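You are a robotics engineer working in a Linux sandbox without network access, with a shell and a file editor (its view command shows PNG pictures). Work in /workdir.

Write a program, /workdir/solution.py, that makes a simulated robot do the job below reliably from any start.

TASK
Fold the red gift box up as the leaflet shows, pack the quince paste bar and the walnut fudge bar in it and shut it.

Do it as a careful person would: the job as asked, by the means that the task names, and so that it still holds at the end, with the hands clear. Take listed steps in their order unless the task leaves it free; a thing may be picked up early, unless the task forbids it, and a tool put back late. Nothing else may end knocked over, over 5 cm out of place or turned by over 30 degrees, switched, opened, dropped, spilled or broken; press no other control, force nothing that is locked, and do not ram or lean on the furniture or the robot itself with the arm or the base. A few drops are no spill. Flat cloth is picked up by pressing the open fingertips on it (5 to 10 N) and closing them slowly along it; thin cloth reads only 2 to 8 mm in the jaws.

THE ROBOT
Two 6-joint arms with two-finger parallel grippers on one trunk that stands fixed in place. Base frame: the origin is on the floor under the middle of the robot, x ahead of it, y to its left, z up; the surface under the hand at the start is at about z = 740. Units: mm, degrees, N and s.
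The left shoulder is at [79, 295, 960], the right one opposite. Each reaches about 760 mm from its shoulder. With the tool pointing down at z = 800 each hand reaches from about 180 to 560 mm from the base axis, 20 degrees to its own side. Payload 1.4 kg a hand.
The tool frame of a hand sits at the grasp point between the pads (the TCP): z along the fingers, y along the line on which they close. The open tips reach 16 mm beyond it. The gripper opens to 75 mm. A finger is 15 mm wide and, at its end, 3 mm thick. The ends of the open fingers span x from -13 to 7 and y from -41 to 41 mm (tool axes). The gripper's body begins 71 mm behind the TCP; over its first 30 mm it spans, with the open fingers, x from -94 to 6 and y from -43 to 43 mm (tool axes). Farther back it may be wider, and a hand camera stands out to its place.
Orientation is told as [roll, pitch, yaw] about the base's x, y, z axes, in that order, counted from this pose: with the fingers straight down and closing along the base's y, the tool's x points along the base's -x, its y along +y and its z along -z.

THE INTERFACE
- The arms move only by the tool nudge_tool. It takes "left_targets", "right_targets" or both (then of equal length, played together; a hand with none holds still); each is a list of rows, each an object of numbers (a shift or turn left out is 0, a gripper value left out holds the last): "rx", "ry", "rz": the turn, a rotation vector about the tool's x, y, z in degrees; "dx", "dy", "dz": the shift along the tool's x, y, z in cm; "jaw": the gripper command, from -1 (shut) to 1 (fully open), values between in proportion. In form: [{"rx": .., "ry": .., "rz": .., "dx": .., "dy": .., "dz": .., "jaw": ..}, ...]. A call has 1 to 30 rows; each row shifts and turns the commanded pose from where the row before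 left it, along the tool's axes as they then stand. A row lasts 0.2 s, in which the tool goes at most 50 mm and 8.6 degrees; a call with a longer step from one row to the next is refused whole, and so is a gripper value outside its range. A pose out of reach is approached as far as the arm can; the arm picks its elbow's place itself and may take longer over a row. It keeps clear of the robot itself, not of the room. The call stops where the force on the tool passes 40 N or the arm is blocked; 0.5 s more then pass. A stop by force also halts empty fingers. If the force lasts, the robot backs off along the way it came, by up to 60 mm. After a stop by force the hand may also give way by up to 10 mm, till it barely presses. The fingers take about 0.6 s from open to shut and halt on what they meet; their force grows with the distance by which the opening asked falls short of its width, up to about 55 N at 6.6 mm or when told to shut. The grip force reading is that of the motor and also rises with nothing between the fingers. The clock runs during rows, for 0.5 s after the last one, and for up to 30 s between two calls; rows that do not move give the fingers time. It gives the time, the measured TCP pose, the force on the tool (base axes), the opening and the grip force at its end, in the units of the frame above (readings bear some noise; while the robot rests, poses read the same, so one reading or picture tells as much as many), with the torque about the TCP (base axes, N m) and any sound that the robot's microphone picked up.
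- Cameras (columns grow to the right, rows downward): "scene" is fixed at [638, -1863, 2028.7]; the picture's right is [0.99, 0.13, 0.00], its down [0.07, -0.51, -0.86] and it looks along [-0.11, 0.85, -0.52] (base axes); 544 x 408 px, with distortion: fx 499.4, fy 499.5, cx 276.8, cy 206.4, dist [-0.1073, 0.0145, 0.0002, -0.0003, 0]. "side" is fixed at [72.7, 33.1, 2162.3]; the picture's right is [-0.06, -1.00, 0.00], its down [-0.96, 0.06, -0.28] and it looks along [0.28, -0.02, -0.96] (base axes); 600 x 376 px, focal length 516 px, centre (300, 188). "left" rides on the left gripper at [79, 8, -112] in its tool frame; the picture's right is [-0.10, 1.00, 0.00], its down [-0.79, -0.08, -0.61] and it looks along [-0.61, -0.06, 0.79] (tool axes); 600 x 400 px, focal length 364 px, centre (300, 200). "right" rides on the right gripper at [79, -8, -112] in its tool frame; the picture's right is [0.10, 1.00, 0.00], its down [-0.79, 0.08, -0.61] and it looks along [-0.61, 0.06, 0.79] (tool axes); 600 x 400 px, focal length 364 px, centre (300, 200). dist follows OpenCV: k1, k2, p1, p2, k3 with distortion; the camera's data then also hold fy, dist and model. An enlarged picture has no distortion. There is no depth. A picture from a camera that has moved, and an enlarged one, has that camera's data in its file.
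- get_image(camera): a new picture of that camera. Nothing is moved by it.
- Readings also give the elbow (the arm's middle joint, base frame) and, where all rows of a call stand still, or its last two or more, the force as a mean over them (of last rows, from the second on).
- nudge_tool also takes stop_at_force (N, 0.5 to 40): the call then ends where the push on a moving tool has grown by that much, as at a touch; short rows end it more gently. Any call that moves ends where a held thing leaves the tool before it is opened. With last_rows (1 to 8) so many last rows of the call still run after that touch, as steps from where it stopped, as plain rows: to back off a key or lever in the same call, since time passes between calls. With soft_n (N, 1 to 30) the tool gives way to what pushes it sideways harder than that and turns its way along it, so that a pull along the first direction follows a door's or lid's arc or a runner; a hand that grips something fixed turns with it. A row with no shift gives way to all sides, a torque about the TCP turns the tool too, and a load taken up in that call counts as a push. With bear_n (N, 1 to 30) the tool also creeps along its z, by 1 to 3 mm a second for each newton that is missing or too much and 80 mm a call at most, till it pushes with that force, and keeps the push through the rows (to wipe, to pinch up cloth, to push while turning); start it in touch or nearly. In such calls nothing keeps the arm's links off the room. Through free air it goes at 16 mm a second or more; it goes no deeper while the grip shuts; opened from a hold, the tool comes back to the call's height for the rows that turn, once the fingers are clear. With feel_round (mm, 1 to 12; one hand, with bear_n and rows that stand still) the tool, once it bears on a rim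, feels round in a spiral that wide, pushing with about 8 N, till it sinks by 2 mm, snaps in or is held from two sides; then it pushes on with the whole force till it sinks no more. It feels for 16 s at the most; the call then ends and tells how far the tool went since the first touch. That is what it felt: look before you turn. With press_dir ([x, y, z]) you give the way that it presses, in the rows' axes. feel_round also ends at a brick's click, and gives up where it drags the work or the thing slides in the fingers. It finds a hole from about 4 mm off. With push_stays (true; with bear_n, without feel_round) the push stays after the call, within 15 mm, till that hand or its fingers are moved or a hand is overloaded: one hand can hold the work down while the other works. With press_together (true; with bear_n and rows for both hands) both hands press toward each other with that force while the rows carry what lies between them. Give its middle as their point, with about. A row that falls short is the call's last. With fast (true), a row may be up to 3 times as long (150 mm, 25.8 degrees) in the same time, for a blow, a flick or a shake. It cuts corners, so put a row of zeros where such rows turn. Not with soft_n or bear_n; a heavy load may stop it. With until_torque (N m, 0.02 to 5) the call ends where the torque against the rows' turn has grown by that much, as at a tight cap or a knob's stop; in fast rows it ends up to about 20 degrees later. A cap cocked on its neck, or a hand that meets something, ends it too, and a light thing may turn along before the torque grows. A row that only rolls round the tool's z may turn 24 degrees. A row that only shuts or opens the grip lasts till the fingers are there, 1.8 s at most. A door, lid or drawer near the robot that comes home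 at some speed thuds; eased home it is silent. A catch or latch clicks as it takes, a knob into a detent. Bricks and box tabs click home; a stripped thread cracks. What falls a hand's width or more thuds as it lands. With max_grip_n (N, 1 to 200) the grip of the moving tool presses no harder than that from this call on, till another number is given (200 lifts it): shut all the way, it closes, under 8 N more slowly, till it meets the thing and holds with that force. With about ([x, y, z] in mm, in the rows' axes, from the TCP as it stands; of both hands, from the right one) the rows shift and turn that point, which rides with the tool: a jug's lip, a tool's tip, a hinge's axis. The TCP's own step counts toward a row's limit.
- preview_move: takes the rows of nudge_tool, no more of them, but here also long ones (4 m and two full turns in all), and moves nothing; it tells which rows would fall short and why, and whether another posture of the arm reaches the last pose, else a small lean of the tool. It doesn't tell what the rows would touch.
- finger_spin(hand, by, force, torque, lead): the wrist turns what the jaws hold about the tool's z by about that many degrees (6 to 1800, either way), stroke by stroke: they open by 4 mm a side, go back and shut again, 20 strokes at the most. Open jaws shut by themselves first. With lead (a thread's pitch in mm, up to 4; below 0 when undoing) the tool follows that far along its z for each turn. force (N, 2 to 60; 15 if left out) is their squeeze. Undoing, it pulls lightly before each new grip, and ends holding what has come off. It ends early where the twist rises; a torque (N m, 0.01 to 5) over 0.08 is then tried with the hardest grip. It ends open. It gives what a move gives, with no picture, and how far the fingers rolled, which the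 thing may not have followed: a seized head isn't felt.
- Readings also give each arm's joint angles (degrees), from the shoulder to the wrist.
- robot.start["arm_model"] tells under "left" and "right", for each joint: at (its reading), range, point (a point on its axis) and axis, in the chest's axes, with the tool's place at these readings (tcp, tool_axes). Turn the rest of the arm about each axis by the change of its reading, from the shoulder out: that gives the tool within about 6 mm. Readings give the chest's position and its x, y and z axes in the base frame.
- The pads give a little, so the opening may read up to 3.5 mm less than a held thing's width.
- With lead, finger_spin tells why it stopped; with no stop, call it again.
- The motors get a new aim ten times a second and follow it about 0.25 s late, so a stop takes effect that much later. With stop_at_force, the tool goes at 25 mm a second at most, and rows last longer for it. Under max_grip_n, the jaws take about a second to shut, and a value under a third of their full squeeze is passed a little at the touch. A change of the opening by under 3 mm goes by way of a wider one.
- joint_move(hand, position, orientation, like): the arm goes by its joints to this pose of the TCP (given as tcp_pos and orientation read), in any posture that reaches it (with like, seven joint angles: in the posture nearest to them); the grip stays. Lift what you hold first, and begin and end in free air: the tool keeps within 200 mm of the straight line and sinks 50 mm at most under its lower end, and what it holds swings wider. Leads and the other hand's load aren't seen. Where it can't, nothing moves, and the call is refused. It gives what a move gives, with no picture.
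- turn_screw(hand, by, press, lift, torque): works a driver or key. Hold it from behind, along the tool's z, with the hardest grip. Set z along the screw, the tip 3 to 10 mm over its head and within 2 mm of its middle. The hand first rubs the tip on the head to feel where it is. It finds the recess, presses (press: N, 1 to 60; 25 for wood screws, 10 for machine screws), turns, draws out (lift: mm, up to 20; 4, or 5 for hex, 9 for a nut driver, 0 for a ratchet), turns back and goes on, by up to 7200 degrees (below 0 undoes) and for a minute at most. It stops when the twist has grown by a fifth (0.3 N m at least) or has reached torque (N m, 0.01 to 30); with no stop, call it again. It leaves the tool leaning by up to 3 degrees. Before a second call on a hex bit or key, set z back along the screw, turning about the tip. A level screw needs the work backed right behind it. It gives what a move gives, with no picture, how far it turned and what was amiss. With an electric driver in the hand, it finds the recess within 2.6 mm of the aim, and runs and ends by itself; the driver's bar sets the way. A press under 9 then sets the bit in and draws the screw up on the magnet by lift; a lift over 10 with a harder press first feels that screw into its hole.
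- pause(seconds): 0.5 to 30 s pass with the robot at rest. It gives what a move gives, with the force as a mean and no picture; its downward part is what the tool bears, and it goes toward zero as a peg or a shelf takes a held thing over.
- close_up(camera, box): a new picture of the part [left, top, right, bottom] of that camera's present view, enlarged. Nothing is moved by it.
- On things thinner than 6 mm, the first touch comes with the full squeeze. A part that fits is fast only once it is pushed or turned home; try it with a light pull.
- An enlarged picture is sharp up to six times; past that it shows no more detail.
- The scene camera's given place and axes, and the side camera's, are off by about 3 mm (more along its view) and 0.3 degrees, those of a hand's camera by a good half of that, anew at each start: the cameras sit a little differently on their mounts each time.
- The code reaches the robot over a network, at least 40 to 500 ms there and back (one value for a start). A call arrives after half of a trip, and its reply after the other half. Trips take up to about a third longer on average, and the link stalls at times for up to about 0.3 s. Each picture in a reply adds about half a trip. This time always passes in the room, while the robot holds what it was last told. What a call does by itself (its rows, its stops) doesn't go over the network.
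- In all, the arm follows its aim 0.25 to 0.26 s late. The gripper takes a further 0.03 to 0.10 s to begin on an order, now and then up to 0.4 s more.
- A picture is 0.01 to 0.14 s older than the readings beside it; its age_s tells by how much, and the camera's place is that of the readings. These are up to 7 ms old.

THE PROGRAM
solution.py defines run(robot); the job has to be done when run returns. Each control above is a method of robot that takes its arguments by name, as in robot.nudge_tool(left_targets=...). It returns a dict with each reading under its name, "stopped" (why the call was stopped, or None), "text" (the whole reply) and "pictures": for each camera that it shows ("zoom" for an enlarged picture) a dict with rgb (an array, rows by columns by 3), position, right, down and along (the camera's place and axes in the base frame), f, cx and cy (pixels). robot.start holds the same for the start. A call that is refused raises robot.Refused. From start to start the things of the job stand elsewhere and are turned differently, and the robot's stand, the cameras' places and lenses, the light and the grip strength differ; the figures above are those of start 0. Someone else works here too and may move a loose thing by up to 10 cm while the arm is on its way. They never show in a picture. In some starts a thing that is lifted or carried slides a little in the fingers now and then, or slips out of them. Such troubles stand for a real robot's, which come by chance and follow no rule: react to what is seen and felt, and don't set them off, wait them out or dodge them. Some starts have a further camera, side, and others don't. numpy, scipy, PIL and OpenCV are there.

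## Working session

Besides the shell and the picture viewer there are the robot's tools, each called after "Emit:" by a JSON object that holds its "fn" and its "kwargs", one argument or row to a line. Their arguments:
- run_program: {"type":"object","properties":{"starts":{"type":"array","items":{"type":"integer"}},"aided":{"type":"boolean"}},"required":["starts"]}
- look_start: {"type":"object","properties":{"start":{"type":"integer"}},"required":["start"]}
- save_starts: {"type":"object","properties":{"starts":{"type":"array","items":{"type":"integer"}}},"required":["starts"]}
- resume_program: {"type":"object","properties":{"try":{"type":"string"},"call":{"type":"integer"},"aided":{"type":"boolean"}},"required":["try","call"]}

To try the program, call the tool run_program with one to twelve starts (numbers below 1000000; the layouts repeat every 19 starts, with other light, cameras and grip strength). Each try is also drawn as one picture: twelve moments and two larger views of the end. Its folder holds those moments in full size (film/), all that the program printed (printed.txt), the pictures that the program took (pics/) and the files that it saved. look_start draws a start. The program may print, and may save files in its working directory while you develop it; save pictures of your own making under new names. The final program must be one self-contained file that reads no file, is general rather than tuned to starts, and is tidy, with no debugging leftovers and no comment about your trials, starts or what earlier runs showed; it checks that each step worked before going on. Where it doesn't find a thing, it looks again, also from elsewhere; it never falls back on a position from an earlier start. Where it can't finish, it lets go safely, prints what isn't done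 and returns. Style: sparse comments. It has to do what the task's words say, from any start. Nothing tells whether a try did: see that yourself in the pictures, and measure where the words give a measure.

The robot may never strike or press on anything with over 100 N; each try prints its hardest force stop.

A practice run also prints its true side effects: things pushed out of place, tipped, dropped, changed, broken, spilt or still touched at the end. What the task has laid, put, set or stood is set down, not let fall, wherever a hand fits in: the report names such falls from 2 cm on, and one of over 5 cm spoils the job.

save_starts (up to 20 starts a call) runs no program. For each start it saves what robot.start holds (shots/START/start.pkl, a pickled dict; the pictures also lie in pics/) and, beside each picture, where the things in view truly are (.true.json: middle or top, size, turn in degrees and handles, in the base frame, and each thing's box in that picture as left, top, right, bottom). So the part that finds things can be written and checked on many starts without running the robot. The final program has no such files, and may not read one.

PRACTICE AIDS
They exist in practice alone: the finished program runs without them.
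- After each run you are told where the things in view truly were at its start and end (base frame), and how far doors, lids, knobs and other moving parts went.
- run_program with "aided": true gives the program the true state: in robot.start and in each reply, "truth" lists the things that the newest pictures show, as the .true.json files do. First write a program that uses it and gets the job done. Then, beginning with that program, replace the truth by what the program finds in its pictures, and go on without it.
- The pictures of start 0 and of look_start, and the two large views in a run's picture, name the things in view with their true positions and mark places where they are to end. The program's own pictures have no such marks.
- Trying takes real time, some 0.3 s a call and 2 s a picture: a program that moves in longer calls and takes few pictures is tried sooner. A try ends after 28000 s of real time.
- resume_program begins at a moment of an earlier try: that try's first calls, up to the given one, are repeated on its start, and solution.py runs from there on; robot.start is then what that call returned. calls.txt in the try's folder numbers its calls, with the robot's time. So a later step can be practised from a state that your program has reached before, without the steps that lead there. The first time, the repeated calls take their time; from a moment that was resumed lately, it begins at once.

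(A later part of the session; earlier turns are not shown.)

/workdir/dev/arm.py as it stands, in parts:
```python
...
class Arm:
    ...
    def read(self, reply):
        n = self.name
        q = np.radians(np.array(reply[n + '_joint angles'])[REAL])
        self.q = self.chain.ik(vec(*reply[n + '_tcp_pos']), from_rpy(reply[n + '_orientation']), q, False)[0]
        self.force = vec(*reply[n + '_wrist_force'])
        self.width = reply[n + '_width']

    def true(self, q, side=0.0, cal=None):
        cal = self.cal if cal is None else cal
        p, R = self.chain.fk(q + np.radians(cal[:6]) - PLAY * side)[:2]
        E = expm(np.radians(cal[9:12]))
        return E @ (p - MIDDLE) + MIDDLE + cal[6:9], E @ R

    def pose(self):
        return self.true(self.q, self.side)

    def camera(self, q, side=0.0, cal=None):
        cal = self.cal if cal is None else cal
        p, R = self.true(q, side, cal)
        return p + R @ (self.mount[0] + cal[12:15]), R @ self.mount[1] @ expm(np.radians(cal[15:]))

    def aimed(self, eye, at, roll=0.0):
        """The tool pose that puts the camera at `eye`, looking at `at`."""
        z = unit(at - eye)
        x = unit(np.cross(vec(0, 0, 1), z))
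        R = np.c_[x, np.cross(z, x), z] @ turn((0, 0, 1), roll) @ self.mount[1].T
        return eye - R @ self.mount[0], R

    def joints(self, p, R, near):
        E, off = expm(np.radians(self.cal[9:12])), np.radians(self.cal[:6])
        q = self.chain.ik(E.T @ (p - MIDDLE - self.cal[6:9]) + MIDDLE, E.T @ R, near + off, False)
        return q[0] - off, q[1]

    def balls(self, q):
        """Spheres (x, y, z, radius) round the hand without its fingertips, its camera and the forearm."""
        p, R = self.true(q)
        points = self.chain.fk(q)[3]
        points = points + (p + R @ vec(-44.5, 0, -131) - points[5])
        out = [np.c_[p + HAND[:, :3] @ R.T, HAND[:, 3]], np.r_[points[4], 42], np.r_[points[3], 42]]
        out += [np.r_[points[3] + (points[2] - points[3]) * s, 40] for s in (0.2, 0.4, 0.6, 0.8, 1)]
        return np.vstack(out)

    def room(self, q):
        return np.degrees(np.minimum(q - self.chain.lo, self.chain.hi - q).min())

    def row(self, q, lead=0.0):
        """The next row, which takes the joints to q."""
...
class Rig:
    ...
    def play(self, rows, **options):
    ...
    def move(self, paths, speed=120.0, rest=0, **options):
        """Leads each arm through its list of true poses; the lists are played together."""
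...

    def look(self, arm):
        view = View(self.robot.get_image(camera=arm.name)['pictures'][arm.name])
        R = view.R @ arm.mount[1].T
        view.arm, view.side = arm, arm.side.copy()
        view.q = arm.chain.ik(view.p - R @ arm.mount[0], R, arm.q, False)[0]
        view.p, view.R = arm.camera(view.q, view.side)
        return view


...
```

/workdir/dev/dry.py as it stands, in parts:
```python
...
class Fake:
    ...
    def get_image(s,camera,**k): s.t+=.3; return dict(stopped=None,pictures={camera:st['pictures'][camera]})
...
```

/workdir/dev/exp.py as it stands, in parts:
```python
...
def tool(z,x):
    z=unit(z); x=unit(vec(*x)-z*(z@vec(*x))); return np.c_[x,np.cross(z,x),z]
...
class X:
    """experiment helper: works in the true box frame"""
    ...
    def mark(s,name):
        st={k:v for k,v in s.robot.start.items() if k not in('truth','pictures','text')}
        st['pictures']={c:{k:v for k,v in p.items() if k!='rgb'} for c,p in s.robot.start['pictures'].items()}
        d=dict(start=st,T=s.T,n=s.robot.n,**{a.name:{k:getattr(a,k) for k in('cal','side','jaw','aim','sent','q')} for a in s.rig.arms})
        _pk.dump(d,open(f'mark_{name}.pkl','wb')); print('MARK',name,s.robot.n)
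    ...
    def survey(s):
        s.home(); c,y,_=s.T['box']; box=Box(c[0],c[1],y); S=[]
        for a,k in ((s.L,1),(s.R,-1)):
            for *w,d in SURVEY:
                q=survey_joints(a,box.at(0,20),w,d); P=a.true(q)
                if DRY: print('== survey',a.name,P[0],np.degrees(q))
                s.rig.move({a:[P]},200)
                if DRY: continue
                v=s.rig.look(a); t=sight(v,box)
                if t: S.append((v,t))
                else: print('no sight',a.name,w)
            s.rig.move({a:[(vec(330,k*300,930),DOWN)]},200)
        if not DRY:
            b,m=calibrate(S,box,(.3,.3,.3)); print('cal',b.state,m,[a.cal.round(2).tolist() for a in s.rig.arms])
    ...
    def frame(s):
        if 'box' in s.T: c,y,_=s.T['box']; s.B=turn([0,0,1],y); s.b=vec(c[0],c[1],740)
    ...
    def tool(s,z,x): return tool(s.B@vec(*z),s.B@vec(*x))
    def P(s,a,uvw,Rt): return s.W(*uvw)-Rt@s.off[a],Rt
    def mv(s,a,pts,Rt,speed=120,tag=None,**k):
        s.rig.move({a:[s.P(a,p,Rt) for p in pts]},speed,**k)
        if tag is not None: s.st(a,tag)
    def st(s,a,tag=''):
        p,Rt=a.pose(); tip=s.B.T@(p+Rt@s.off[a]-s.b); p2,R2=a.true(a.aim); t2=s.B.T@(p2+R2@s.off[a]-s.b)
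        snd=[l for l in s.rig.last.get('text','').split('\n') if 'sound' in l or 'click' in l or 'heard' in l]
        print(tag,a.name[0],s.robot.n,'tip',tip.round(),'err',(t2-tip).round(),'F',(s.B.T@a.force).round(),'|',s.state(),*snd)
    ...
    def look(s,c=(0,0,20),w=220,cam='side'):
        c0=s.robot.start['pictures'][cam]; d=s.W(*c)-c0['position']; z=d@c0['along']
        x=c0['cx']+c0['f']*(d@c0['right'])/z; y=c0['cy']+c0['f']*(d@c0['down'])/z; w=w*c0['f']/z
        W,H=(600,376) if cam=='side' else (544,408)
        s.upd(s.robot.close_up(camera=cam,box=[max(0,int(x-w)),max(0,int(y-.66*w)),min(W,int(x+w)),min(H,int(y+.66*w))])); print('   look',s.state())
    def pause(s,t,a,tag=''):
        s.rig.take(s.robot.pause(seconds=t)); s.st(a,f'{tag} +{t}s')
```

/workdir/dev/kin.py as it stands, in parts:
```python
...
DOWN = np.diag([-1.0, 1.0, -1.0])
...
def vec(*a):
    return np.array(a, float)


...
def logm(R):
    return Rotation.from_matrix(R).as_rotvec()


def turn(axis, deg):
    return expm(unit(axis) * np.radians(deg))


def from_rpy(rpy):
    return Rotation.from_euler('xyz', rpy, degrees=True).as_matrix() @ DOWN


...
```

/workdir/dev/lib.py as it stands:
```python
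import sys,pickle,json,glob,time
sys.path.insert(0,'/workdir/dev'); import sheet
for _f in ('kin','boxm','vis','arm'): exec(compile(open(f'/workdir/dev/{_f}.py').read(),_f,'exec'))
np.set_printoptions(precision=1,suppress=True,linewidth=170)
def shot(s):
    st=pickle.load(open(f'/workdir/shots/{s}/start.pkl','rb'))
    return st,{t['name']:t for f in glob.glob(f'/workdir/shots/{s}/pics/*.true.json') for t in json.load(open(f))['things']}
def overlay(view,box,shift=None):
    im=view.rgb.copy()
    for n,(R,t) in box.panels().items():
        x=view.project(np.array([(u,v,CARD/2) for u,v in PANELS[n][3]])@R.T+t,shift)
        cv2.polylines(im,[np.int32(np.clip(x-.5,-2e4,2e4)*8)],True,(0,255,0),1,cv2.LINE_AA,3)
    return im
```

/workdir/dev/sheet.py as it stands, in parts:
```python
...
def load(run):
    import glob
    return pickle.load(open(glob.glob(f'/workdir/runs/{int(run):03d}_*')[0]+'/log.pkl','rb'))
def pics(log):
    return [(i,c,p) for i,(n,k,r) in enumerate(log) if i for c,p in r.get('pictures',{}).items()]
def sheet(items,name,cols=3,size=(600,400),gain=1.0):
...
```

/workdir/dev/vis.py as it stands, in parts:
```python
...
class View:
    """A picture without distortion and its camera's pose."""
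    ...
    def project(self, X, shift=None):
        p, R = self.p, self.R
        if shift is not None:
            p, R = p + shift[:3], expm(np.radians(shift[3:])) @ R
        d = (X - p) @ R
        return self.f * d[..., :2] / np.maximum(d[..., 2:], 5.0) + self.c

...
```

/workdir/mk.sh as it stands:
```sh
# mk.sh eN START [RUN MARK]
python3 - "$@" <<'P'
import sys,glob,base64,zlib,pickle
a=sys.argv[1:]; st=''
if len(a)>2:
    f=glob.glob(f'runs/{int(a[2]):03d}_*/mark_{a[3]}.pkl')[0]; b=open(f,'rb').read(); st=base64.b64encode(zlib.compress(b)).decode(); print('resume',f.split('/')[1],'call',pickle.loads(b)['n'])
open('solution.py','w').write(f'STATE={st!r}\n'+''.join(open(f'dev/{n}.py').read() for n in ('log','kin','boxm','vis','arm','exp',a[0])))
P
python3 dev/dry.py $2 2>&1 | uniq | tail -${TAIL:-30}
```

View /workdir/pics/s.png

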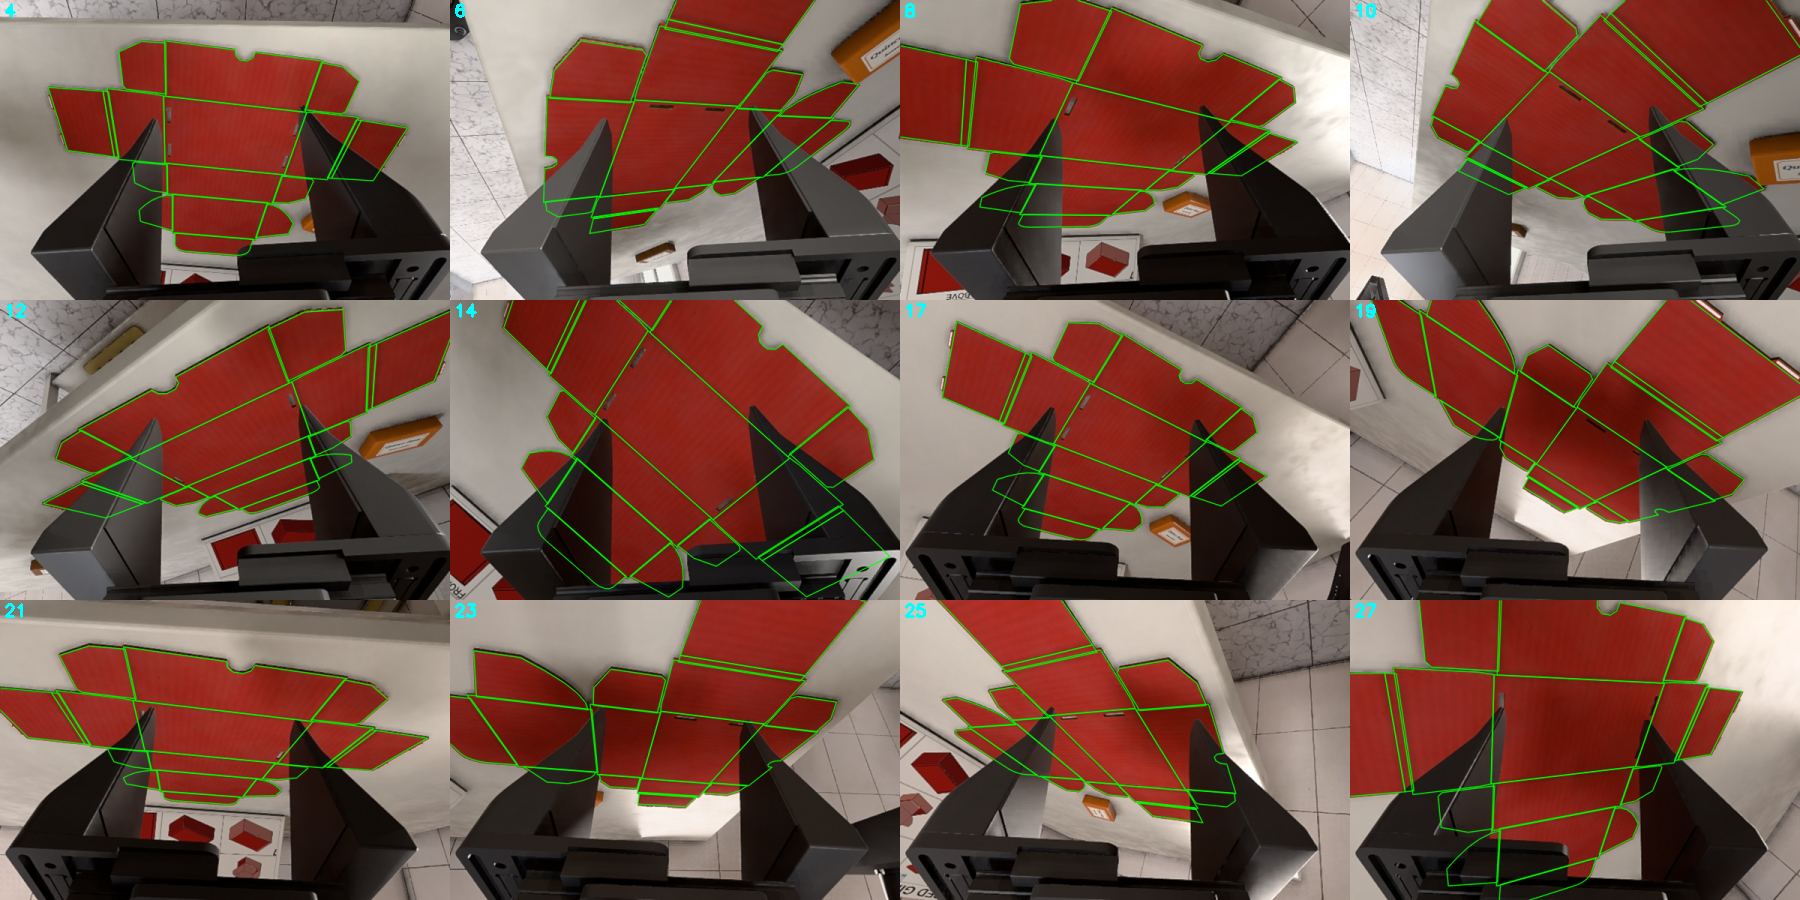

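```bash
cd /workdir/dev; cat > t11.py <<'E'
from lib import *
for run in (7,6):
    log=sheet.load(run); P=[(i,c,p) for i,c,p in sheet.pics(log) if 'poses' in log[i][2]]
    if P: break
print(run,len(P))
ims=[]
for i,c,p in P[:4]:
    v=View(p); pl,Rl=log[i][2]['poses'][0]; pr,Rr=log[i][2]['poses'][1]; r=[l[2] for l in log[:i] if 'right_tcp_pos' in l[2]][-1]
    p0,R0=vec(*r['right_tcp_pos']),from_rpy(r['right_orientation']); D=Rr@R0.T; v.p=pr+D@(v.p-p0); v.R=D@v.R
    im=cv2.resize(v.rgb,None,fx=1.5,fy=1.5); w=r['left_width']/2
    def line(a,b,col): 
        x=v.project(np.array([a,b],float)@Rl.T+pl)*1.5; cv2.line(im,tuple(np.int32(x[0])),tuple(np.int32(x[1])),col,1)
    if i==P[1][0] or i==P[0][0]:
        for z in range(-100,17,20): line((7,-43,z),(7,43,z),(0,255,0))
        for y in (-40,-20,0,20,40): line((7,y,-100),(7,y,16),(0,255,0))
    else:
        for z in range(-100,17,20): line((-100,0,z),(20,0,z),(0,255,0))
        for x in range(-100,21,20): line((x,0,-100),(x,0,16),(0,255,0))
    print(Rl.T@(v.p-pl),w)
    ims.append((i,(255*(im/255)**.55).astype('u1')))
sheet.sheet(ims,'s',2,(900,600))
E
python3 t11.py
```

```text
7 4
[  -8.  -255.   -30.5] 0.05
[  -8.  -254.9  -30.5] 0.05
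[248.7 -52.8 -35.7] 13.0
[248.7 -52.9 -35.7] 13.0
```

View /workdir/pics/s.png

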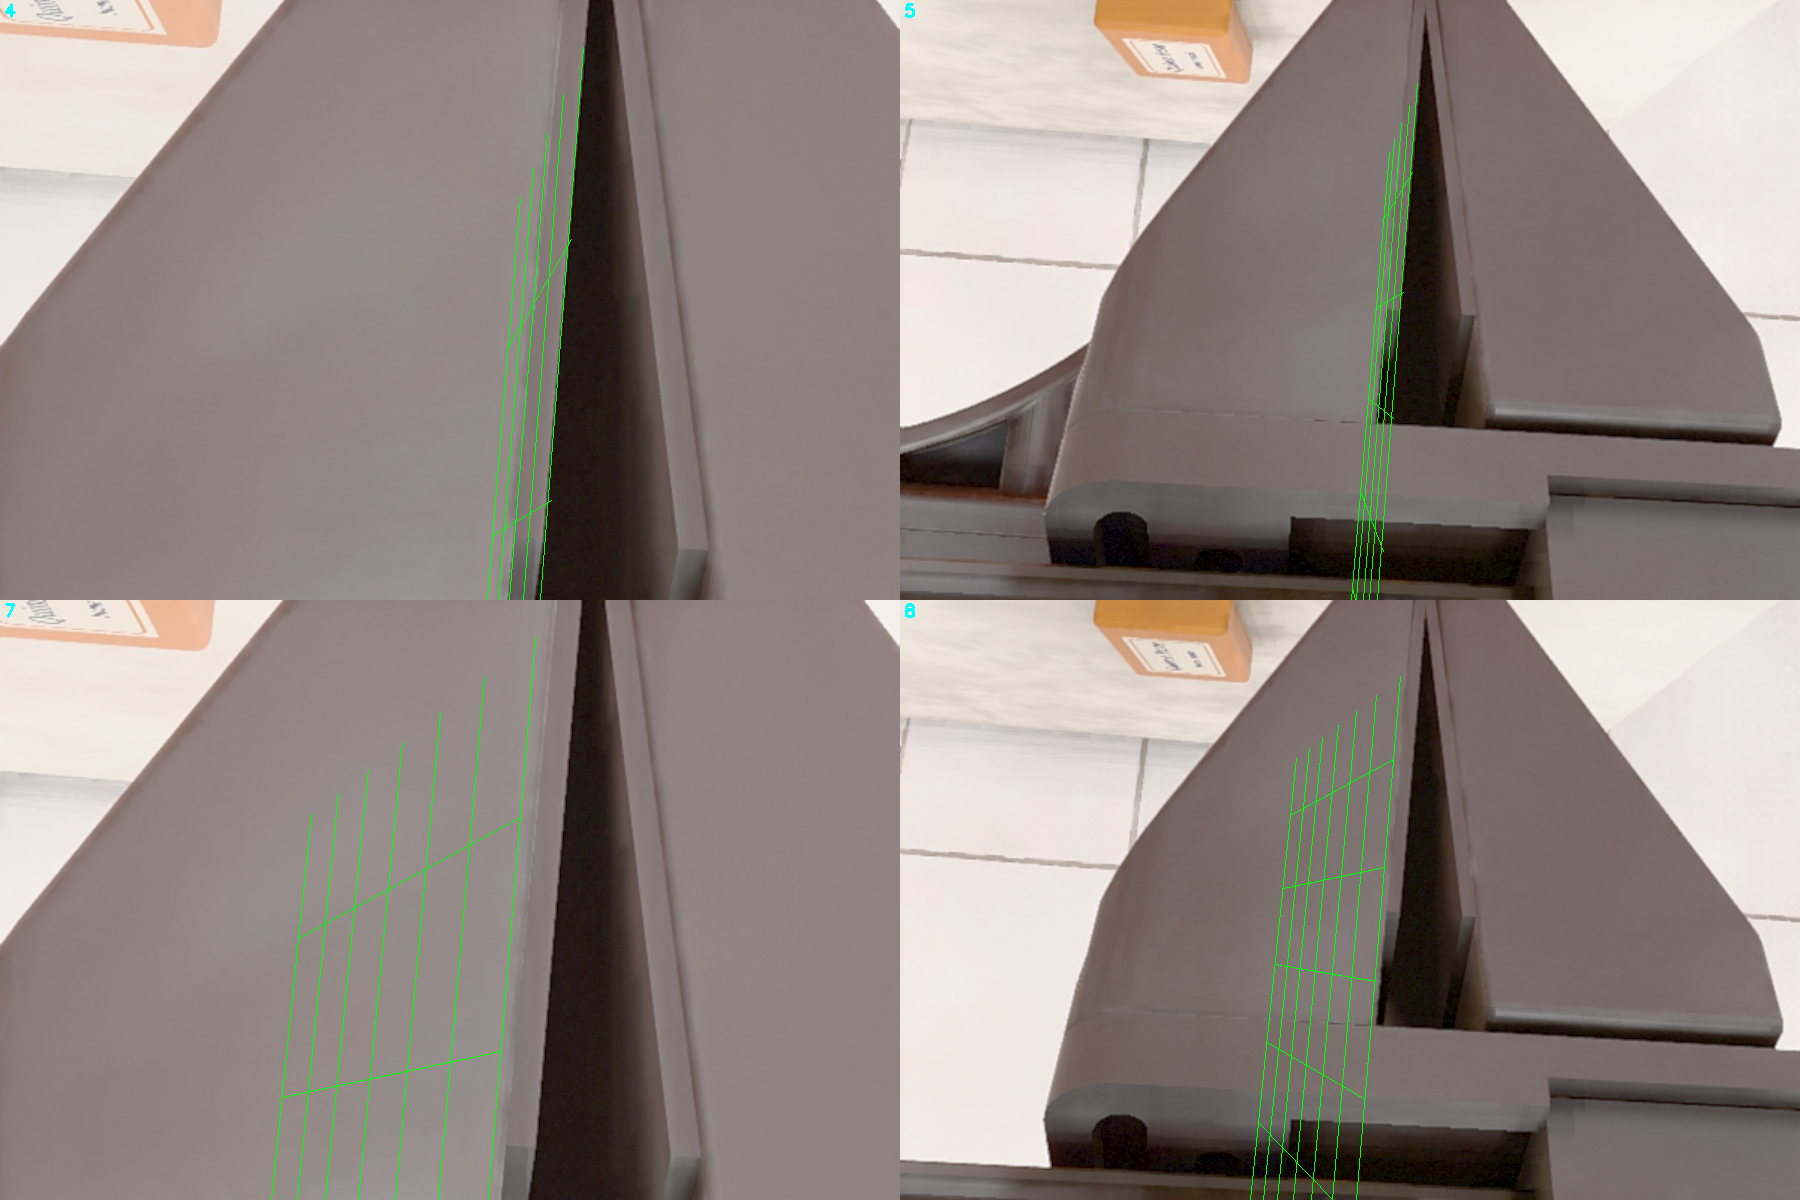

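```bash
cd /workdir; sed -i 's/s.rig.move({a:\[P\]},200)$/s.rig.move({a:[P]},200,rest=3)/' dev/exp.py; cat > dev/e7.py <<'E'
def go(robot):
    x=X(robot); L,R=x.L,x.R; rig=x.rig; x.frame()
    R.jaw=1; L.jaw=0.0
    c=vec(400,90,830)
    for ang in (0,-90):
        rig.move({L:[(c,DOWN@turn([0,0,1],ang))],R:[R.aimed(c+vec(0,-260,110),c+vec(0,0,40))]},200,rest=3)
        r=robot.get_image(camera='right'); r['poses']=[L.pose(),R.camera(R.q,R.side),L.width]
    x.look((0,-30,0))
    Rr=x.tool((-.7,-.15,-1),(0,-1,0)); R.jaw=-1
    Rl=x.tool((0.1,.42,-1),(-1,0,0)); L.jaw=0
    s=np.sign(Rl[:,1]@x.B[:,1]); x.off[L]=vec(0,-s*18.75,16)
    u0=-40
    x.mv(L,[(u0,-130,60)],Rl,200)
    x.mv(R,[(25,35,60)],Rr,200); x.mv(R,[(25,35,10),(25,35,-14)],Rr,60,'press')
    def arc(r,th): th=np.radians(th); return (u0,-54.1-r*np.cos(th),1.3+r*np.sin(th))
    x.mv(L,[(u0,-128,10),(u0,-128,-3)],Rl,50,'down')
    x.mv(L,[(u0,-106,-3)],Rl,30,'in',rest=1)
    for th in (5,10,20): x.mv(L,[arc(50,th)],Rl,30,th)
    x.mark('lifted')
    for top in (40,60,90,110,130,150,165):
        cur=x.T.get('front',0)
        x.mv(L,[arc(50,t) for t in np.arange(top,cur-5,-5)[::-1]],Rl,50,'TO %d'%top)
        if top==110: x.look((0,-60,30),150)
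        back=[arc(50,t) for t in np.arange(top,max(top-60,8),-10)]
        x.mv(L,back,Rl,70,'released')
        if top in (90,130): x.pause(10,L)
    x.pause(10,L)
    x.look((0,-60,30),150)
E
sh mk.sh e7 12 10 dragged
```

```text
resume 010_start12 call 49
REACH left [374. 150. 804.] 4.402591033219387e-05 [ 35.  17. 132.   9.  96. 295.]
REACH left [378. 149. 807.] 4.45593832499078e-05 [ 35.  17. 131.  10.  96. 295.]
REACH left [382. 149. 809.] 4.5707247128414095e-05 [ 34.  17. 130.  11.  96. 295.]
REACH left [386. 149. 810.] 4.742308449988494e-05 [ 34.  18. 129.  12.  96. 294.]
REACH left [390. 148. 812.] 4.959356057772446e-05 [ 34.  18. 128.  12.  96. 294.]
REACH left [394. 148. 812.] 5.206681375079002e-05 [ 33.  19. 127.  13.  96. 294.]
REACH left [398. 147. 813.] 5.468058493870383e-05 [ 33.  19. 126.  13.  95. 293.]
REACH left [403. 147. 813.] 5.7281731167988015e-05 [ 33.  20. 125.  13.  95. 293.]
REACH left [407. 147. 813.] 5.973619973183866e-05 [ 32.  21. 124.  13.  95. 293.]
REACH left [411. 146. 812.] 6.193224689594727e-05 [ 32.  21. 123.  14.  95. 292.]
REACH left [416. 146. 812.] 6.378005569623619e-05 [ 32.  22. 122.  14.  95. 292.]
REACH left [420. 146. 810.] 6.520997150681028e-05 [ 31.  23. 121.  14.  95. 292.]
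REACH left [424. 145. 809.] 6.617054430233824e-05 [ 31.  24. 120.  14.  95. 292.]
REACH left [428. 145. 807.] 6.662685178801363e-05 [ 31.  25. 119.  14.  95. 291.]
REACH left [431. 145. 804.] 6.655919916263296e-05 [ 30.  26. 119.  13.  94. 291.]
REACH left [435. 144. 802.] 6.596210599063222e-05 [ 30.  27. 118.  13.  94. 291.]
REACH left [438. 144. 799.] 6.484344705023905e-05 [ 30.  28. 117.  13.  94. 291.]
REACH left [441. 144. 795.] 6.322364182112816e-05 [ 30.  29. 117.  12.  94. 291.]
REACH left [444. 143. 792.] 6.113482773580279e-05 [ 30.  29. 116.  12.  94. 290.]
REACH left [446. 143. 788.] 5.862001480880441e-05 [ 29.  30. 116.  11.  94. 290.]
REACH left [448. 143. 784.] 5.573228811990125e-05 [ 29.  31. 116.  11.  94. 290.]
REACH left [450. 143. 780.] 5.253416258545137e-05 [ 29.  32. 115.  10.  94. 290.]
REACH left [451. 143. 776.] 4.909725961696176e-05 [ 29.  33. 115.  10.  94. 290.]
REACH left [451. 143. 776.] 4.9097259613828374e-05 [ 29.  33. 115.  10.  94. 290.]
REACH left [448. 143. 784.] 0.000233059736197953 [ 29.  31. 116.  11.  94. 290.]
REACH left [444. 143. 792.] 0.0002346307446379517 [ 30.  29. 116.  12.  94. 290.]
REACH left [438. 144. 799.] 0.00023207452484134863 [ 30.  28. 117.  13.  94. 291.]
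REACH left [431. 145. 804.] 0.00022459496076725633 [ 30.  26. 119.  13.  94. 291.]
REACH left [424. 145. 809.] 0.00021179513067857563 [ 31.  24. 120.  14.  95. 292.]
sim time 112.60000000000053
```

```bash
cd /workdir; python3 - <<'E'
s=open('dev/arm.py').read()
s=s.replace('''    def balls(self, q):''','''    def solve(self, p, R):
        """Joints for a true pose, elbow up, whatever the present posture."""
        q = self.joints(p, R @ turn((0, 0, 1), 0), np.radians([25, 30, 95, 45, 90, 0]))[0]
        q[5] = (q[5] + np.pi) % (2 * np.pi) - np.pi
        return self.joints(p, R, q)

    def balls(self, q):''').replace("R @ turn((0, 0, 1), 0)","R")
s=s.replace('''    def look(self, arm):''','''    def swing(self, goals, speed=250.0, rest=0):
        """Takes the arms through free air to true poses, straight in the joints' space."""
        ends = {arm: arm.solve(*goal) for arm, goal in goals.items()}
        n = 1
        for arm, (q, miss) in ends.items():
            if miss > 1 or arm.room(q) < 0:
                print('REACH', arm.name, goals[arm][0].round(), miss, np.degrees(q).round())
            poses = [arm.true(arm.aim + (q - arm.aim) * s) for s in np.linspace(0, 1, 11)]
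            for a, b in zip(poses, poses[1:]):
                n = max(n, 10 * np.linalg.norm(b[0] - a[0]) / (0.18 * speed), 10 * np.degrees(np.linalg.norm(logm(a[1].T @ b[1]))) / 7.5)
        steps = np.linspace(0, 1, int(np.ceil(n)) + 1)[1:].tolist() + [1] * rest
        return self.play({arm: [arm.row(q0 + (q - q0) * s) for q0 in [arm.aim] for s in steps] for arm, (q, _) in ends.items()})

    def look(self, arm):''')
open('dev/arm.py','w').write(s)
s=open('dev/exp.py').read()
s=s.replace("    def st(s,a,tag=''):","""    def go(s,a,pt,Rt,**k): s.rig.swing({a:s.P(a,pt,Rt)},**k)
    def st(s,a,tag=''):""").replace("s.rig.move({a:[P]},200,rest=3)","s.rig.swing({a:P},rest=3)").replace("s.rig.move({a:[(vec(330,k*300,930),DOWN)]},200)","s.rig.swing({a:(vec(330,k*300,930),DOWN)})")
open('dev/exp.py','w').write(s)
s=open('dev/e7.py').read()
s=s.replace("x.mv(L,[(u0,-130,60)],Rl,200)","x.go(L,(u0,-130,60),Rl)").replace("x.mv(R,[(25,35,60)],Rr,200)","x.go(R,(25,35,60),Rr)").replace("(0,-90)","(0,90)")
open('dev/e7.py','w').write(s)
E
sh mk.sh e7 12 10 dragged
```

```text
resume 010_start12 call 49
ARMS CLOSE -12 [399.  84. 837.] [402. -32. 902.]
ARMS CLOSE 2 [330. 154. 830.] [402. -32. 902.]
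sim time 108.20000000000049
```

```bash
cd /workdir; sed -i 's/c+vec(0,-260,110)/c+vec(0,-330,120)/; s/r=robot.get_image(camera=.right.)/r=robot.close_up(camera="right",box=[180,120,420,280])/' dev/e7.py; sh mk.sh e7 12 10 dragged
```

```text
resume 010_start12 call 49
sim time 108.20000000000049
```

Emit:
{"fn": "resume_program", "kwargs": {
  "try": "010_start12",
  "call": 49,
  "aided": true
}}

```text
start 12: the program ran to its end; ended at 189 s after 35 calls; force stops 0; side effects: gift box is still touched; picture: runs/011_start12/film.png
truly, at the start (base frame, mm): red gift box middle [442.0, 135.0, 741.0], turned -96.0 degrees; quince paste bar middle [611.0, 311.0, 749.0], turned 65.0 degrees; red gift box inside top [446.0, 135.0, 743.0], turned -96.0 degrees; walnut fudge bar middle [532.0, -299.0, 749.0], turned 38.0 degrees; red gift box left inner wall middle [463.0, 326.0, 741.0], turned to 0.0 degrees (shut 90.0, open 0.0); red gift box left front ear middle [369.0, 253.0, 741.0], turned to -0.0 degrees (shut 90.0, open 0.0); red gift box left wall top middle [459.0, 291.0, 741.0], turned to 0.0 degrees (shut 90.0, open 0.0); red gift box left outer wall middle [455.0, 255.0, 741.0], turned to -0.0 degrees (shut 90.0, open 0.0)
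truly, at the end (base frame, mm): red gift box middle [444.0, 109.0, 741.0], turned -94.0 degrees; quince paste bar middle [611.0, 311.0, 749.0], turned 65.0 degrees; red gift box inside top [448.0, 109.0, 743.0], turned -94.0 degrees; walnut fudge bar middle [532.0, -299.0, 749.0], turned 38.0 degrees; red gift box back wall middle [530.0, 102.0, 741.0], turned to 0.0 degrees (shut 90.0, open 0.0); red gift box right back ear middle [520.0, -6.0, 742.0], turned to 0.0 degrees (shut 90.0, open 0.0); red gift box right outer wall middle [434.0, -12.0, 741.0], turned to 0.0 degrees (shut 90.0, open 0.0); red gift box front wall middle [358.0, 116.0, 742.0], turned to -0.0 degrees (shut 90.0, open 0.0); red gift box left outer wall middle [453.0, 230.0, 742.0], turned to 0.0 degrees (shut 90.0, open 0.0); red gift box left front ear middle [367.0, 224.0, 742.0], turned to 0.0 degrees (shut 90.0, open 0.0); red gift box right wall top middle [432.0, -47.0, 742.0], turned to -0.0 degrees (shut 90.0, open 0.0); red gift box left wall top middle [456.0, 265.0, 742.0], turned to -0.0 degrees (shut 90.0, open 0.0); red gift box lid middle [615.0, 96.0, 742.0], turned to -0.0 degrees (shut 90.0, open 0.0); red gift box right front ear middle [351.0, 7.0, 741.0], turned to 0.0 degrees (shut 90.0, open 0.0); red gift box right lid wing middle [607.0, -5.0, 742.0], turned to 0.0 degrees (shut 90.0, open 0.0); red gift box left back ear middle [537.0, 211.0, 742.0], turned to 0.0 degrees (shut 90.0, open 0.0)
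truly, parts that move: red gift box left inner wall turns from 90 (shut) to 0 (open) degrees: 0 at the start, 0 to 0 on the way, 0 at the end; red gift box left front ear turns from 90 (shut) to 0 (open) degrees: -0 at the start, -0 to -0 on the way, 0 at the end; red gift box left wall top turns from 90 (shut) to 0 (open) degrees: 0 at the start, 0 to 0 on the way, -0 at the end; red gift box left outer wall turns from 90 (shut) to 0 (open) degrees: -0 at the start, -0 to 0.1 on the way, 0 at the end; red gift box front wall turns from 90 (shut) to 0 (open) degrees: 0 at the start, 0 to 0.1 on the way, -0 at the end; red gift box left back ear turns from 90 (shut) to 0 (open) degrees: 0 at the start, 0 to 0 on the way, 0 at the end; red gift box right front ear turns from 90 (shut) to 0 (open) degrees: -0 at the start, -0 to -0 on the way, 0 at the end; red gift box back wall turns from 90 (shut) to 0 (open) degrees: -0 at the start, -0 to -0 on the way, 0 at the end
   look  box 442,104,741 -94 0
press r 57 tip [24. 37.  2.] err [  1.  -2. -16.] F [ 6. -6.  6.] |  box 443,105,741 -94 0
down l 58 tip [ -43. -134.   -4.] err [3. 6. 1.] F [-0. -2.  8.] |  box 443,106,741 -94 0
in l 59 tip [ -43. -132.   -4.] err [ 3. 26.  1.] F [  1. -12.  15.] |  box 443,106,741 -94 0
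5 l 60 tip [ -37. -111.    3.] err [-3.  8.  2.] F [ 1. -1. -3.] |  box 443,106,741 -94 0
10 l 61 tip [ -36. -107.    7.] err [-4.  4.  3.] F [ 2.  0. -3.] |  box 443,106,741 -94 0
20 l 62 tip [ -34. -103.   17.] err [-6.  2.  2.] F [ 1. -0. -2.] |  box 443,106,741 -94 0
MARK lifted 62
TO 40 l 63 tip [-36. -94.  33.] err [-4.  2.  1.] F [ 0. -1. -2.] |  box 443,106,742 -94 0
released l 64 tip [ -43. -108.    8.] err [3. 5. 2.] F [-1.  2.  2.] |  box 443,107,742 -94 0
TO 60 l 65 tip [-39. -80.  43.] err [-1.  1.  1.] F [ 0. -1. -1.] |  box 443,107,742 -94 0
released l 66 tip [ -44. -107.    7.] err [4. 4. 3.] F [-0.  1.  2.] |  box 443,107,742 -94 0
TO 90 l 67 tip [-40. -56.  50.] err [-0.  2.  1.] F [-1. -3. -0.] |  box 443,107,742 -94 0
released l 68 tip [-43. -94.  31.] err [3. 1. 2.] F [1. 1. 1.] |  box 443,107,742 -94 0
 +10s l 69 tip [-42. -93.  31.] err [2. 0. 2.] F [1. 1. 0.] |  box 443,107,741 -94 0
TO 110 l 70 tip [-40. -40.  47.] err [-0.  3.  1.] F [-0. -4.  1.] |  box 443,108,741 -94 0
   look  box 443,108,741 -94 0
released l 72 tip [-44. -82.  41.] err [4. 2. 3.] F [ 1.  3. -2.] |  box 443,108,741 -94 0
TO 130 l 74 tip [-38. -21.  39.] err [-2. -1.  0.] F [-1. -4.  0.] |  box 444,108,741 -94 0
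released l 75 tip [-43. -64.  47.] err [3. 2. 4.] F [ 2.  4. -2.] |  box 444,108,741 -94 0
 +10s l 76 tip [-42. -64.  47.] err [2. 1. 3.] F [ 1.  4. -2.] |  box 444,108,741 -94 0
TO 150 l 78 tip [-38. -10.  24.] err [-2. -1.  2.] F [-1. -3.  2.] |  box 444,109,741 -94 0
released l 79 tip [-43. -48.  46.] err [3. 3. 5.] F [ 1.  3. -1.] |  box 444,109,741 -94 0
TO 165 l 81 tip [-38.  -6.  12.] err [-2. -0.  2.] F [-1. -4.  2.] |  box 444,109,741 -94 0
released l 82 tip [-44. -36.  41.] err [4. 3. 6.] F [ 2.  3. -2.] |  box 444,109,741 -94 0
 +10s l 83 tip [-44. -39.  40.] err [4. 6. 7.] F [ 1.  3. -2.] |  box 444,109,741 -94 0
   look  box 444,109,741 -94 0
real time 190.5 calls 84
```

```bash
cd /workdir/dev; cat > t11.py <<'E'
from lib import *
log=sheet.load(11); P=[(i,c,p) for i,c,p in sheet.pics(log) if 'poses' in log[i][2]]
ims=[]
for i,c,p in P[:4]:
    v=View(p); (pl,Rl),(pc,Rc),w=log[i][2]['poses']; r=[l[2] for l in log[:i] if 'right_tcp_pos' in l[2]][-1]
    v.p=pc; v.R=Rc
    im=cv2.resize(v.rgb,None,fx=1.5,fy=1.5); im=(255*(im/255)**.55).astype('u1')
    def line(a,b,col): 
        x=v.project(np.array([a,b],float)@Rl.T+pl)*1.5; cv2.line(im,tuple(np.int32(x[0])),tuple(np.int32(x[1])),col,1)
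    e=Rl.T@(v.p-pl); print(e,w)
    if abs(e[0])>abs(e[1]):
        for z in range(-100,21,20): line((0,-60,z),(0,60,z),(0,255,0))
        for y in range(-60,61,20): line((0,y,-100),(0,y,20),(0,255,0))
    else:
        y=np.sign(e[1])*w/2
        for z in range(-100,21,20): line((-100,y,z),(20,y,z),(0,255,0))
        for x in range(-100,21,20): line((x,y,-100),(x,y,20),(0,255,0))
    ims.append((i,im[::-1,::-1].copy()))
sheet.sheet(ims,'s',2,(900,600))
E
python3 t11.py; cd ..; cat > dev/e8.py <<'E'
def go(robot):
    x=X(robot); L,R=x.L,x.R; rig=x.rig; x.frame()
    x.look((-120,0,0),160)
    Rr=x.tool((-.3,0.1,-1),(0,-1,0)); R.jaw=-1
    Rl=x.tool((0.42,0.1,-1),(0,-1,0)); L.jaw=0.6
    s=np.sign(Rl[:,1]@x.B[:,0]); x.off[L]=vec(0,-s*30,16)
    x.go(L,(-236,0,60),Rl)
    x.go(R,(70,0,60),Rr); x.mv(R,[(70,0,10),(70,0,-14)],Rr,60,'press')
    x.mv(L,[(-236,0,10),(-236,0,-3)],Rl,50,'down')
    x.mv(L,[(-210,0,-3)],Rl,30,'in',rest=1)
    x.mv(L,[(-208,0,8),(-204,0,16)],Rl,30,'up')
    if x.T['outerL']<2: return
    x.mark('lifted')
    def arc(r,th): th=np.radians(th); return (-88.3-r*np.cos(th),0,1.3+r*np.sin(th))
    cur=10
    for top in (15,25,40,60):
        x.mv(L,[arc(112,t) for t in np.arange(top,cur-1,-5)[::-1]],Rl,50,'TO %d'%top)
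        cur=max(top-40,3)
        x.mv(L,[arc(108,t) for t in np.arange(top,cur,-5)]+[arc(108,cur)],Rl,70,'released')
    x.pause(10,L)
    x.look((-120,0,30),150)
    x.mark('sixty')
E
sh mk.sh e8 12 10 dragged
```

```text
[   2.7 -338.5 -128.4] 36.6
[-336.7   -2.5 -126. ] 36.6
resume 010_start12 call 49
sim time 12.299999999999994
```

View /workdir/pics/s.png

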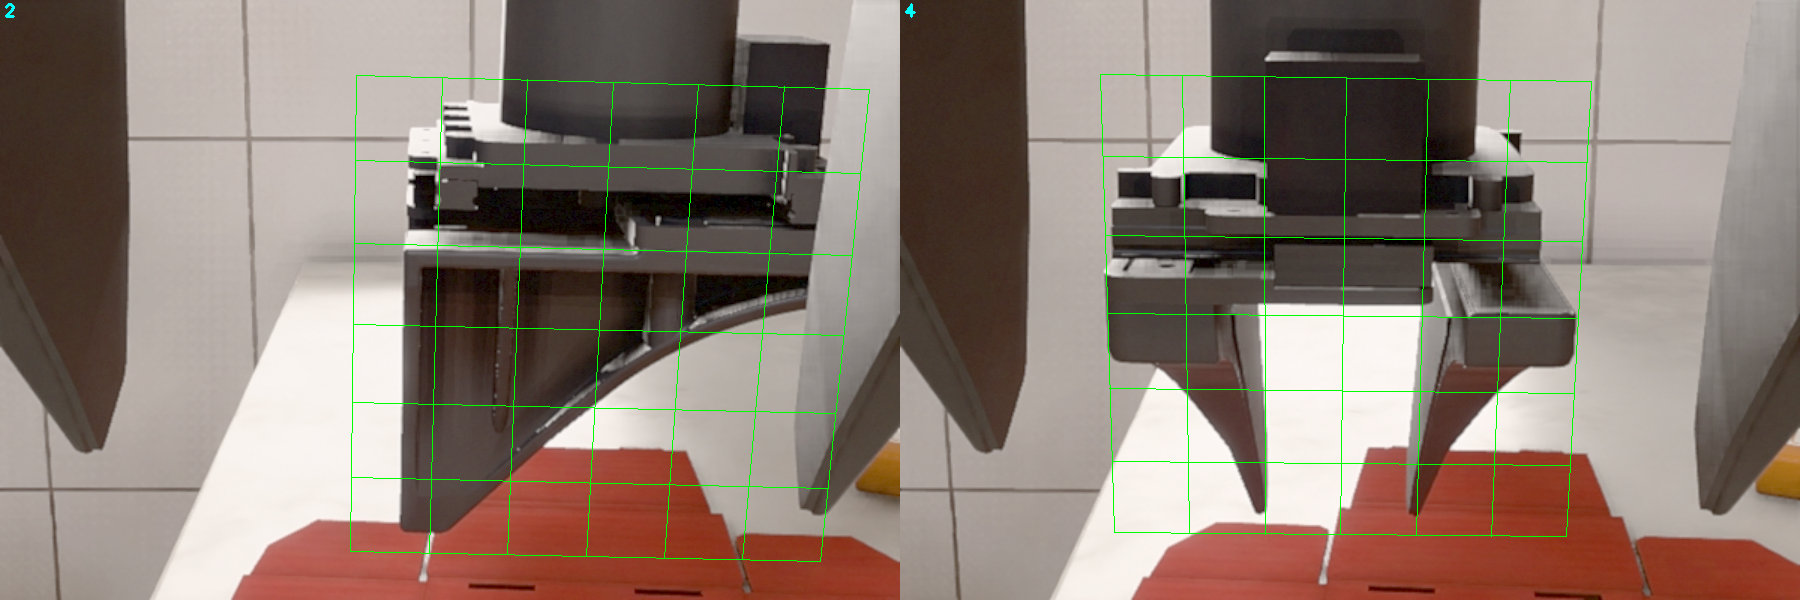

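Emit:
{"fn": "resume_program", "kwargs": {
  "try": "010_start12",
  "call": 49,
  "aided": true
}}

```text
start 12: the program ran to its end; ended at 120 s after 17 calls; force stops 0; side effects: gift box is still touched; picture: runs/012_start12/film.png
truly, at the start (base frame, mm): red gift box middle [442.0, 135.0, 741.0], turned -96.0 degrees; quince paste bar middle [611.0, 311.0, 749.0], turned 65.0 degrees; red gift box inside top [446.0, 135.0, 743.0], turned -96.0 degrees; walnut fudge bar middle [532.0, -299.0, 749.0], turned 38.0 degrees; red gift box left inner wall middle [463.0, 326.0, 741.0], turned to 0.0 degrees (shut 90.0, open 0.0); red gift box left front ear middle [369.0, 253.0, 741.0], turned to -0.0 degrees (shut 90.0, open 0.0); red gift box left wall top middle [459.0, 291.0, 741.0], turned to 0.0 degrees (shut 90.0, open 0.0); red gift box left outer wall middle [455.0, 255.0, 741.0], turned to -0.0 degrees (shut 90.0, open 0.0)
truly, at the end (base frame, mm): red gift box middle [443.0, 106.0, 741.0], turned -95.0 degrees; quince paste bar middle [611.0, 311.0, 749.0], turned 65.0 degrees; red gift box inside top [447.0, 105.0, 743.0], turned -95.0 degrees; walnut fudge bar middle [532.0, -299.0, 749.0], turned 38.0 degrees; red gift box right outer wall middle [433.0, -15.0, 741.0], turned to 0.0 degrees (shut 90.0, open 0.0); red gift box left wall top middle [455.0, 262.0, 742.0], turned to 0.7 degrees (shut 90.0, open 0.0); red gift box left inner wall middle [458.0, 297.0, 743.0], turned to 0.8 degrees (shut 90.0, open 0.0); red gift box left outer wall middle [453.0, 226.0, 742.0], turned to 0.2 degrees (shut 90.0, open 0.0); red gift box right wall top middle [430.0, -51.0, 742.0], turned to -0.0 degrees (shut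 90.0, open 0.0); red gift box right front ear middle [349.0, 4.0, 742.0], turned to 0.0 degrees (shut 90.0, open 0.0); red gift box right back ear middle [519.0, -10.0, 742.0], turned to 0.0 degrees (shut 90.0, open 0.0); red gift box front wall middle [357.0, 113.0, 742.0], turned to 0.1 degrees (shut 90.0, open 0.0); red gift box back wall middle [529.0, 99.0, 741.0], turned to 0.0 degrees (shut 90.0, open 0.0); red gift box right inner wall middle [427.0, -86.0, 742.0], turned to -0.0 degrees (shut 90.0, open 0.0); red gift box left front ear middle [367.0, 221.0, 742.0], turned to -0.0 degrees (shut 90.0, open 0.0); red gift box left back ear middle [536.0, 207.0, 742.0], turned to 0.0 degrees (shut 90.0, open 0.0)
truly, parts that move: red gift box left inner wall turns from 90 (shut) to 0 (open) degrees: 0 at the start, 0 to 2.5 on the way, 0.8 at the end; red gift box left front ear turns from 90 (shut) to 0 (open) degrees: -0 at the start, -0 to -0 on the way, -0 at the end; red gift box left wall top turns from 90 (shut) to 0 (open) degrees: 0 at the start, 0 to 2.7 on the way, 0.7 at the end; red gift box left outer wall turns from 90 (shut) to 0 (open) degrees: -0 at the start, -0 to 2.5 on the way, 0.2 at the end; red gift box back wall turns from 90 (shut) to 0 (open) degrees: -0 at the start, -0 to -0 on the way, 0 at the end; red gift box right outer wall turns from 90 (shut) to 0 (open) degrees: 0 at the start, 0 to 0 on the way, 0 at the end; red gift box front wall turns from 90 (shut) to 0 (open) degrees: 0.1 at the start, 0.1 to 0.1 on the way, 0.1 at the end; red gift box right back ear turns from 90 (shut) to 0 (open) degrees: 0 at the start, 0 to 0 on the way, 0 at the end
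   look  box 442,104,741 -94 0
press r 53 tip [68. -2.  0.] err [  2.   2. -14.] F [ 2. -0.  7.] |  box 442,105,741 -94 0
down l 54 tip [-240.   -1.   -2.] err [ 4.  1. -1.] F [-1.  1.  4.] |  box 443,105,741 -95 0
in l 55 tip [-225.    2.   -1.] err [15. -2. -2.] F [-6.  3.  2.] |  box 443,105,741 -95 0
up l 56 tip [-224.    1.   12.] err [20. -1.  4.] F [-5.  2. -2.] | innerL=2 topL=3 outerL=2 box 443,105,741 -95 0
MARK lifted 56
TO 15 l 57 tip [-196.   -7.   24.] err [-0.  7.  6.] F [-0. -0. -3.] |  box 443,105,741 -95 0
released l 58 tip [-196.   -1.    7.] err [0. 1. 0.] F [-0. -0.  1.] |  box 443,105,741 -95 0
TO 25 l 59 tip [-193.   -3.   46.] err [3. 3. 3.] F [ 0. -1. -3.] |  box 443,105,741 -95 0
released l 60 tip [-195.   -0.    8.] err [-1.  0. -1.] F [-0.  1.  0.] |  box 443,105,741 -95 0
TO 40 l 61 tip [-175.   -3.   69.] err [1. 3. 5.] F [-1.  0. -1.] |  box 443,105,741 -95 0
released l 62 tip [-194.    0.    7.] err [-2. -0. -0.] F [ 0. -0.  2.] |  box 443,105,741 -95 0
TO 60 l 63 tip [-145.   -2.   95.] err [1. 2. 3.] F [-1. -0. -2.] |  box 443,106,741 -95 0
released l 64 tip [-187.    0.   38.] err [-2. -0. -0.] F [-0.  1.  1.] |  box 443,106,741 -95 0
 +10s l 65 tip [-188.    0.   37.] err [-2. -0.  2.] F [-0.  1.  1.] |  box 443,106,741 -95 0
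   look  box 443,106,741 -95 0
MARK sixty 66
real time 64.8 calls 66
```

```bash
cd /workdir; cat > dev/e9.py <<'E'
def go(robot):
    x=X(robot); L,R=x.L,x.R; rig=x.rig; x.frame()
    x.look((-60,0,0),200)
    Rr=x.tool((-.3,0.1,-1),(0,-1,0)); R.jaw=-1
    Rl=x.tool((-0.27,0.1,-1),(0,-1,0)); L.jaw=0.6
    s=np.sign(Rl[:,1]@x.B[:,0]); x.off[L]=vec(0,-s*30,16)
    # trailing: the leading finger would be the lower one, so use the closed outer face instead
    x.go(R,(70,0,60),Rr); x.mv(R,[(70,0,10),(70,0,-14)],Rr,60,'press')
    Rl=x.tool((0.0,0.1,-1),(0,-1,0))
    def arc(r,th): th=np.radians(th); return (-88.3-r*np.cos(th),0,r*np.sin(th))
    Rl=x.tool((0.05,0.1,-1),(0,-1,0))
    x.go(L,(-236,0,60),Rl)
    x.mv(L,[(-236,0,10),(-236,0,-4)],Rl,50,'down')
    x.mv(L,[(-210,0,-3)],Rl,30,'in',rest=1)
    for th in (3,6,9,13,18,25): x.mv(L,[arc(121,th)],Rl,30,th)
    x.mv(L,[arc(150,20)],Rl,60,'off'); x.pause(3,L)
    x.mv(R,[(70,0,60)],Rr); x.frame()
    Rl=x.tool((0,0.1,-1),(0,-1,0)); L.jaw=-1; x.off[L]=x.off[R]=vec(7,0,16)
    def both(v,w,speed,tag=None):
        rig.move({L:[x.P(L,(-147,v,w),Rl)],R:[x.P(R,(147,v,w),Rl)]},speed)
        if tag: x.st(L,tag); x.st(R,tag)
    both(66,70,150); both(66,10,100); both(66,-3,50,'down'); both(20,-3,40,'pushed'); both(34,40,80,'up'); x.frame()
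    x.mark('over')
    Rr=x.tool((-.5,-.1,-1),(0,-1,0)); x.off[R]=vec(0,0,16)
    Rl=x.tool((0.1,.42,-1),(-1,0,0)); L.jaw=0
    s=np.sign(Rl[:,1]@x.B[:,1]); x.off[L]=vec(0,-s*18.75,16)
    u0=-45
    x.go(L,(u0,-140,70),Rl)
    x.go(R,(35,35,60),Rr); x.mv(R,[(35,35,10),(35,35,-14)],Rr,60,'press')
    def arc(r,th): th=np.radians(th); return (u0,-54.1-r*np.cos(th),1.3+r*np.sin(th))
    x.mv(L,[(u0,-140,-20)],Rl,80,'down')
    x.mv(L,[(u0,-116,-20),(u0,-108,-5),arc(50,15)],Rl,30,'in')
    if x.T['front']<8: return
    cur=15
    for top in (25,40,60,90,110,130,150,165):
        x.mv(L,[arc(50,t) for t in np.arange(top,cur-5,-5)[::-1]],Rl,60,'TO %d'%top)
        if top==110: x.look((0,-60,30),150)
        cur=max(top-60,0)
        x.mv(L,[arc(52,t) for t in np.arange(top,cur,-10)]+[arc(52,cur)],Rl,70,'released')
        if top in (90,130): x.pause(10,L)
    x.pause(10,L)
    x.look((0,-60,30),150); x.mark('front')
E
sh mk.sh e9 12 10 dragged
```

```text
resume 010_start12 call 49
ARMS CLOSE -23 [461.  75. 823.] [435.  39. 818.]
ARMS CLOSE -12 [461.  75. 823.] [424.  32. 734.]
sim time 42.20000000000007
```

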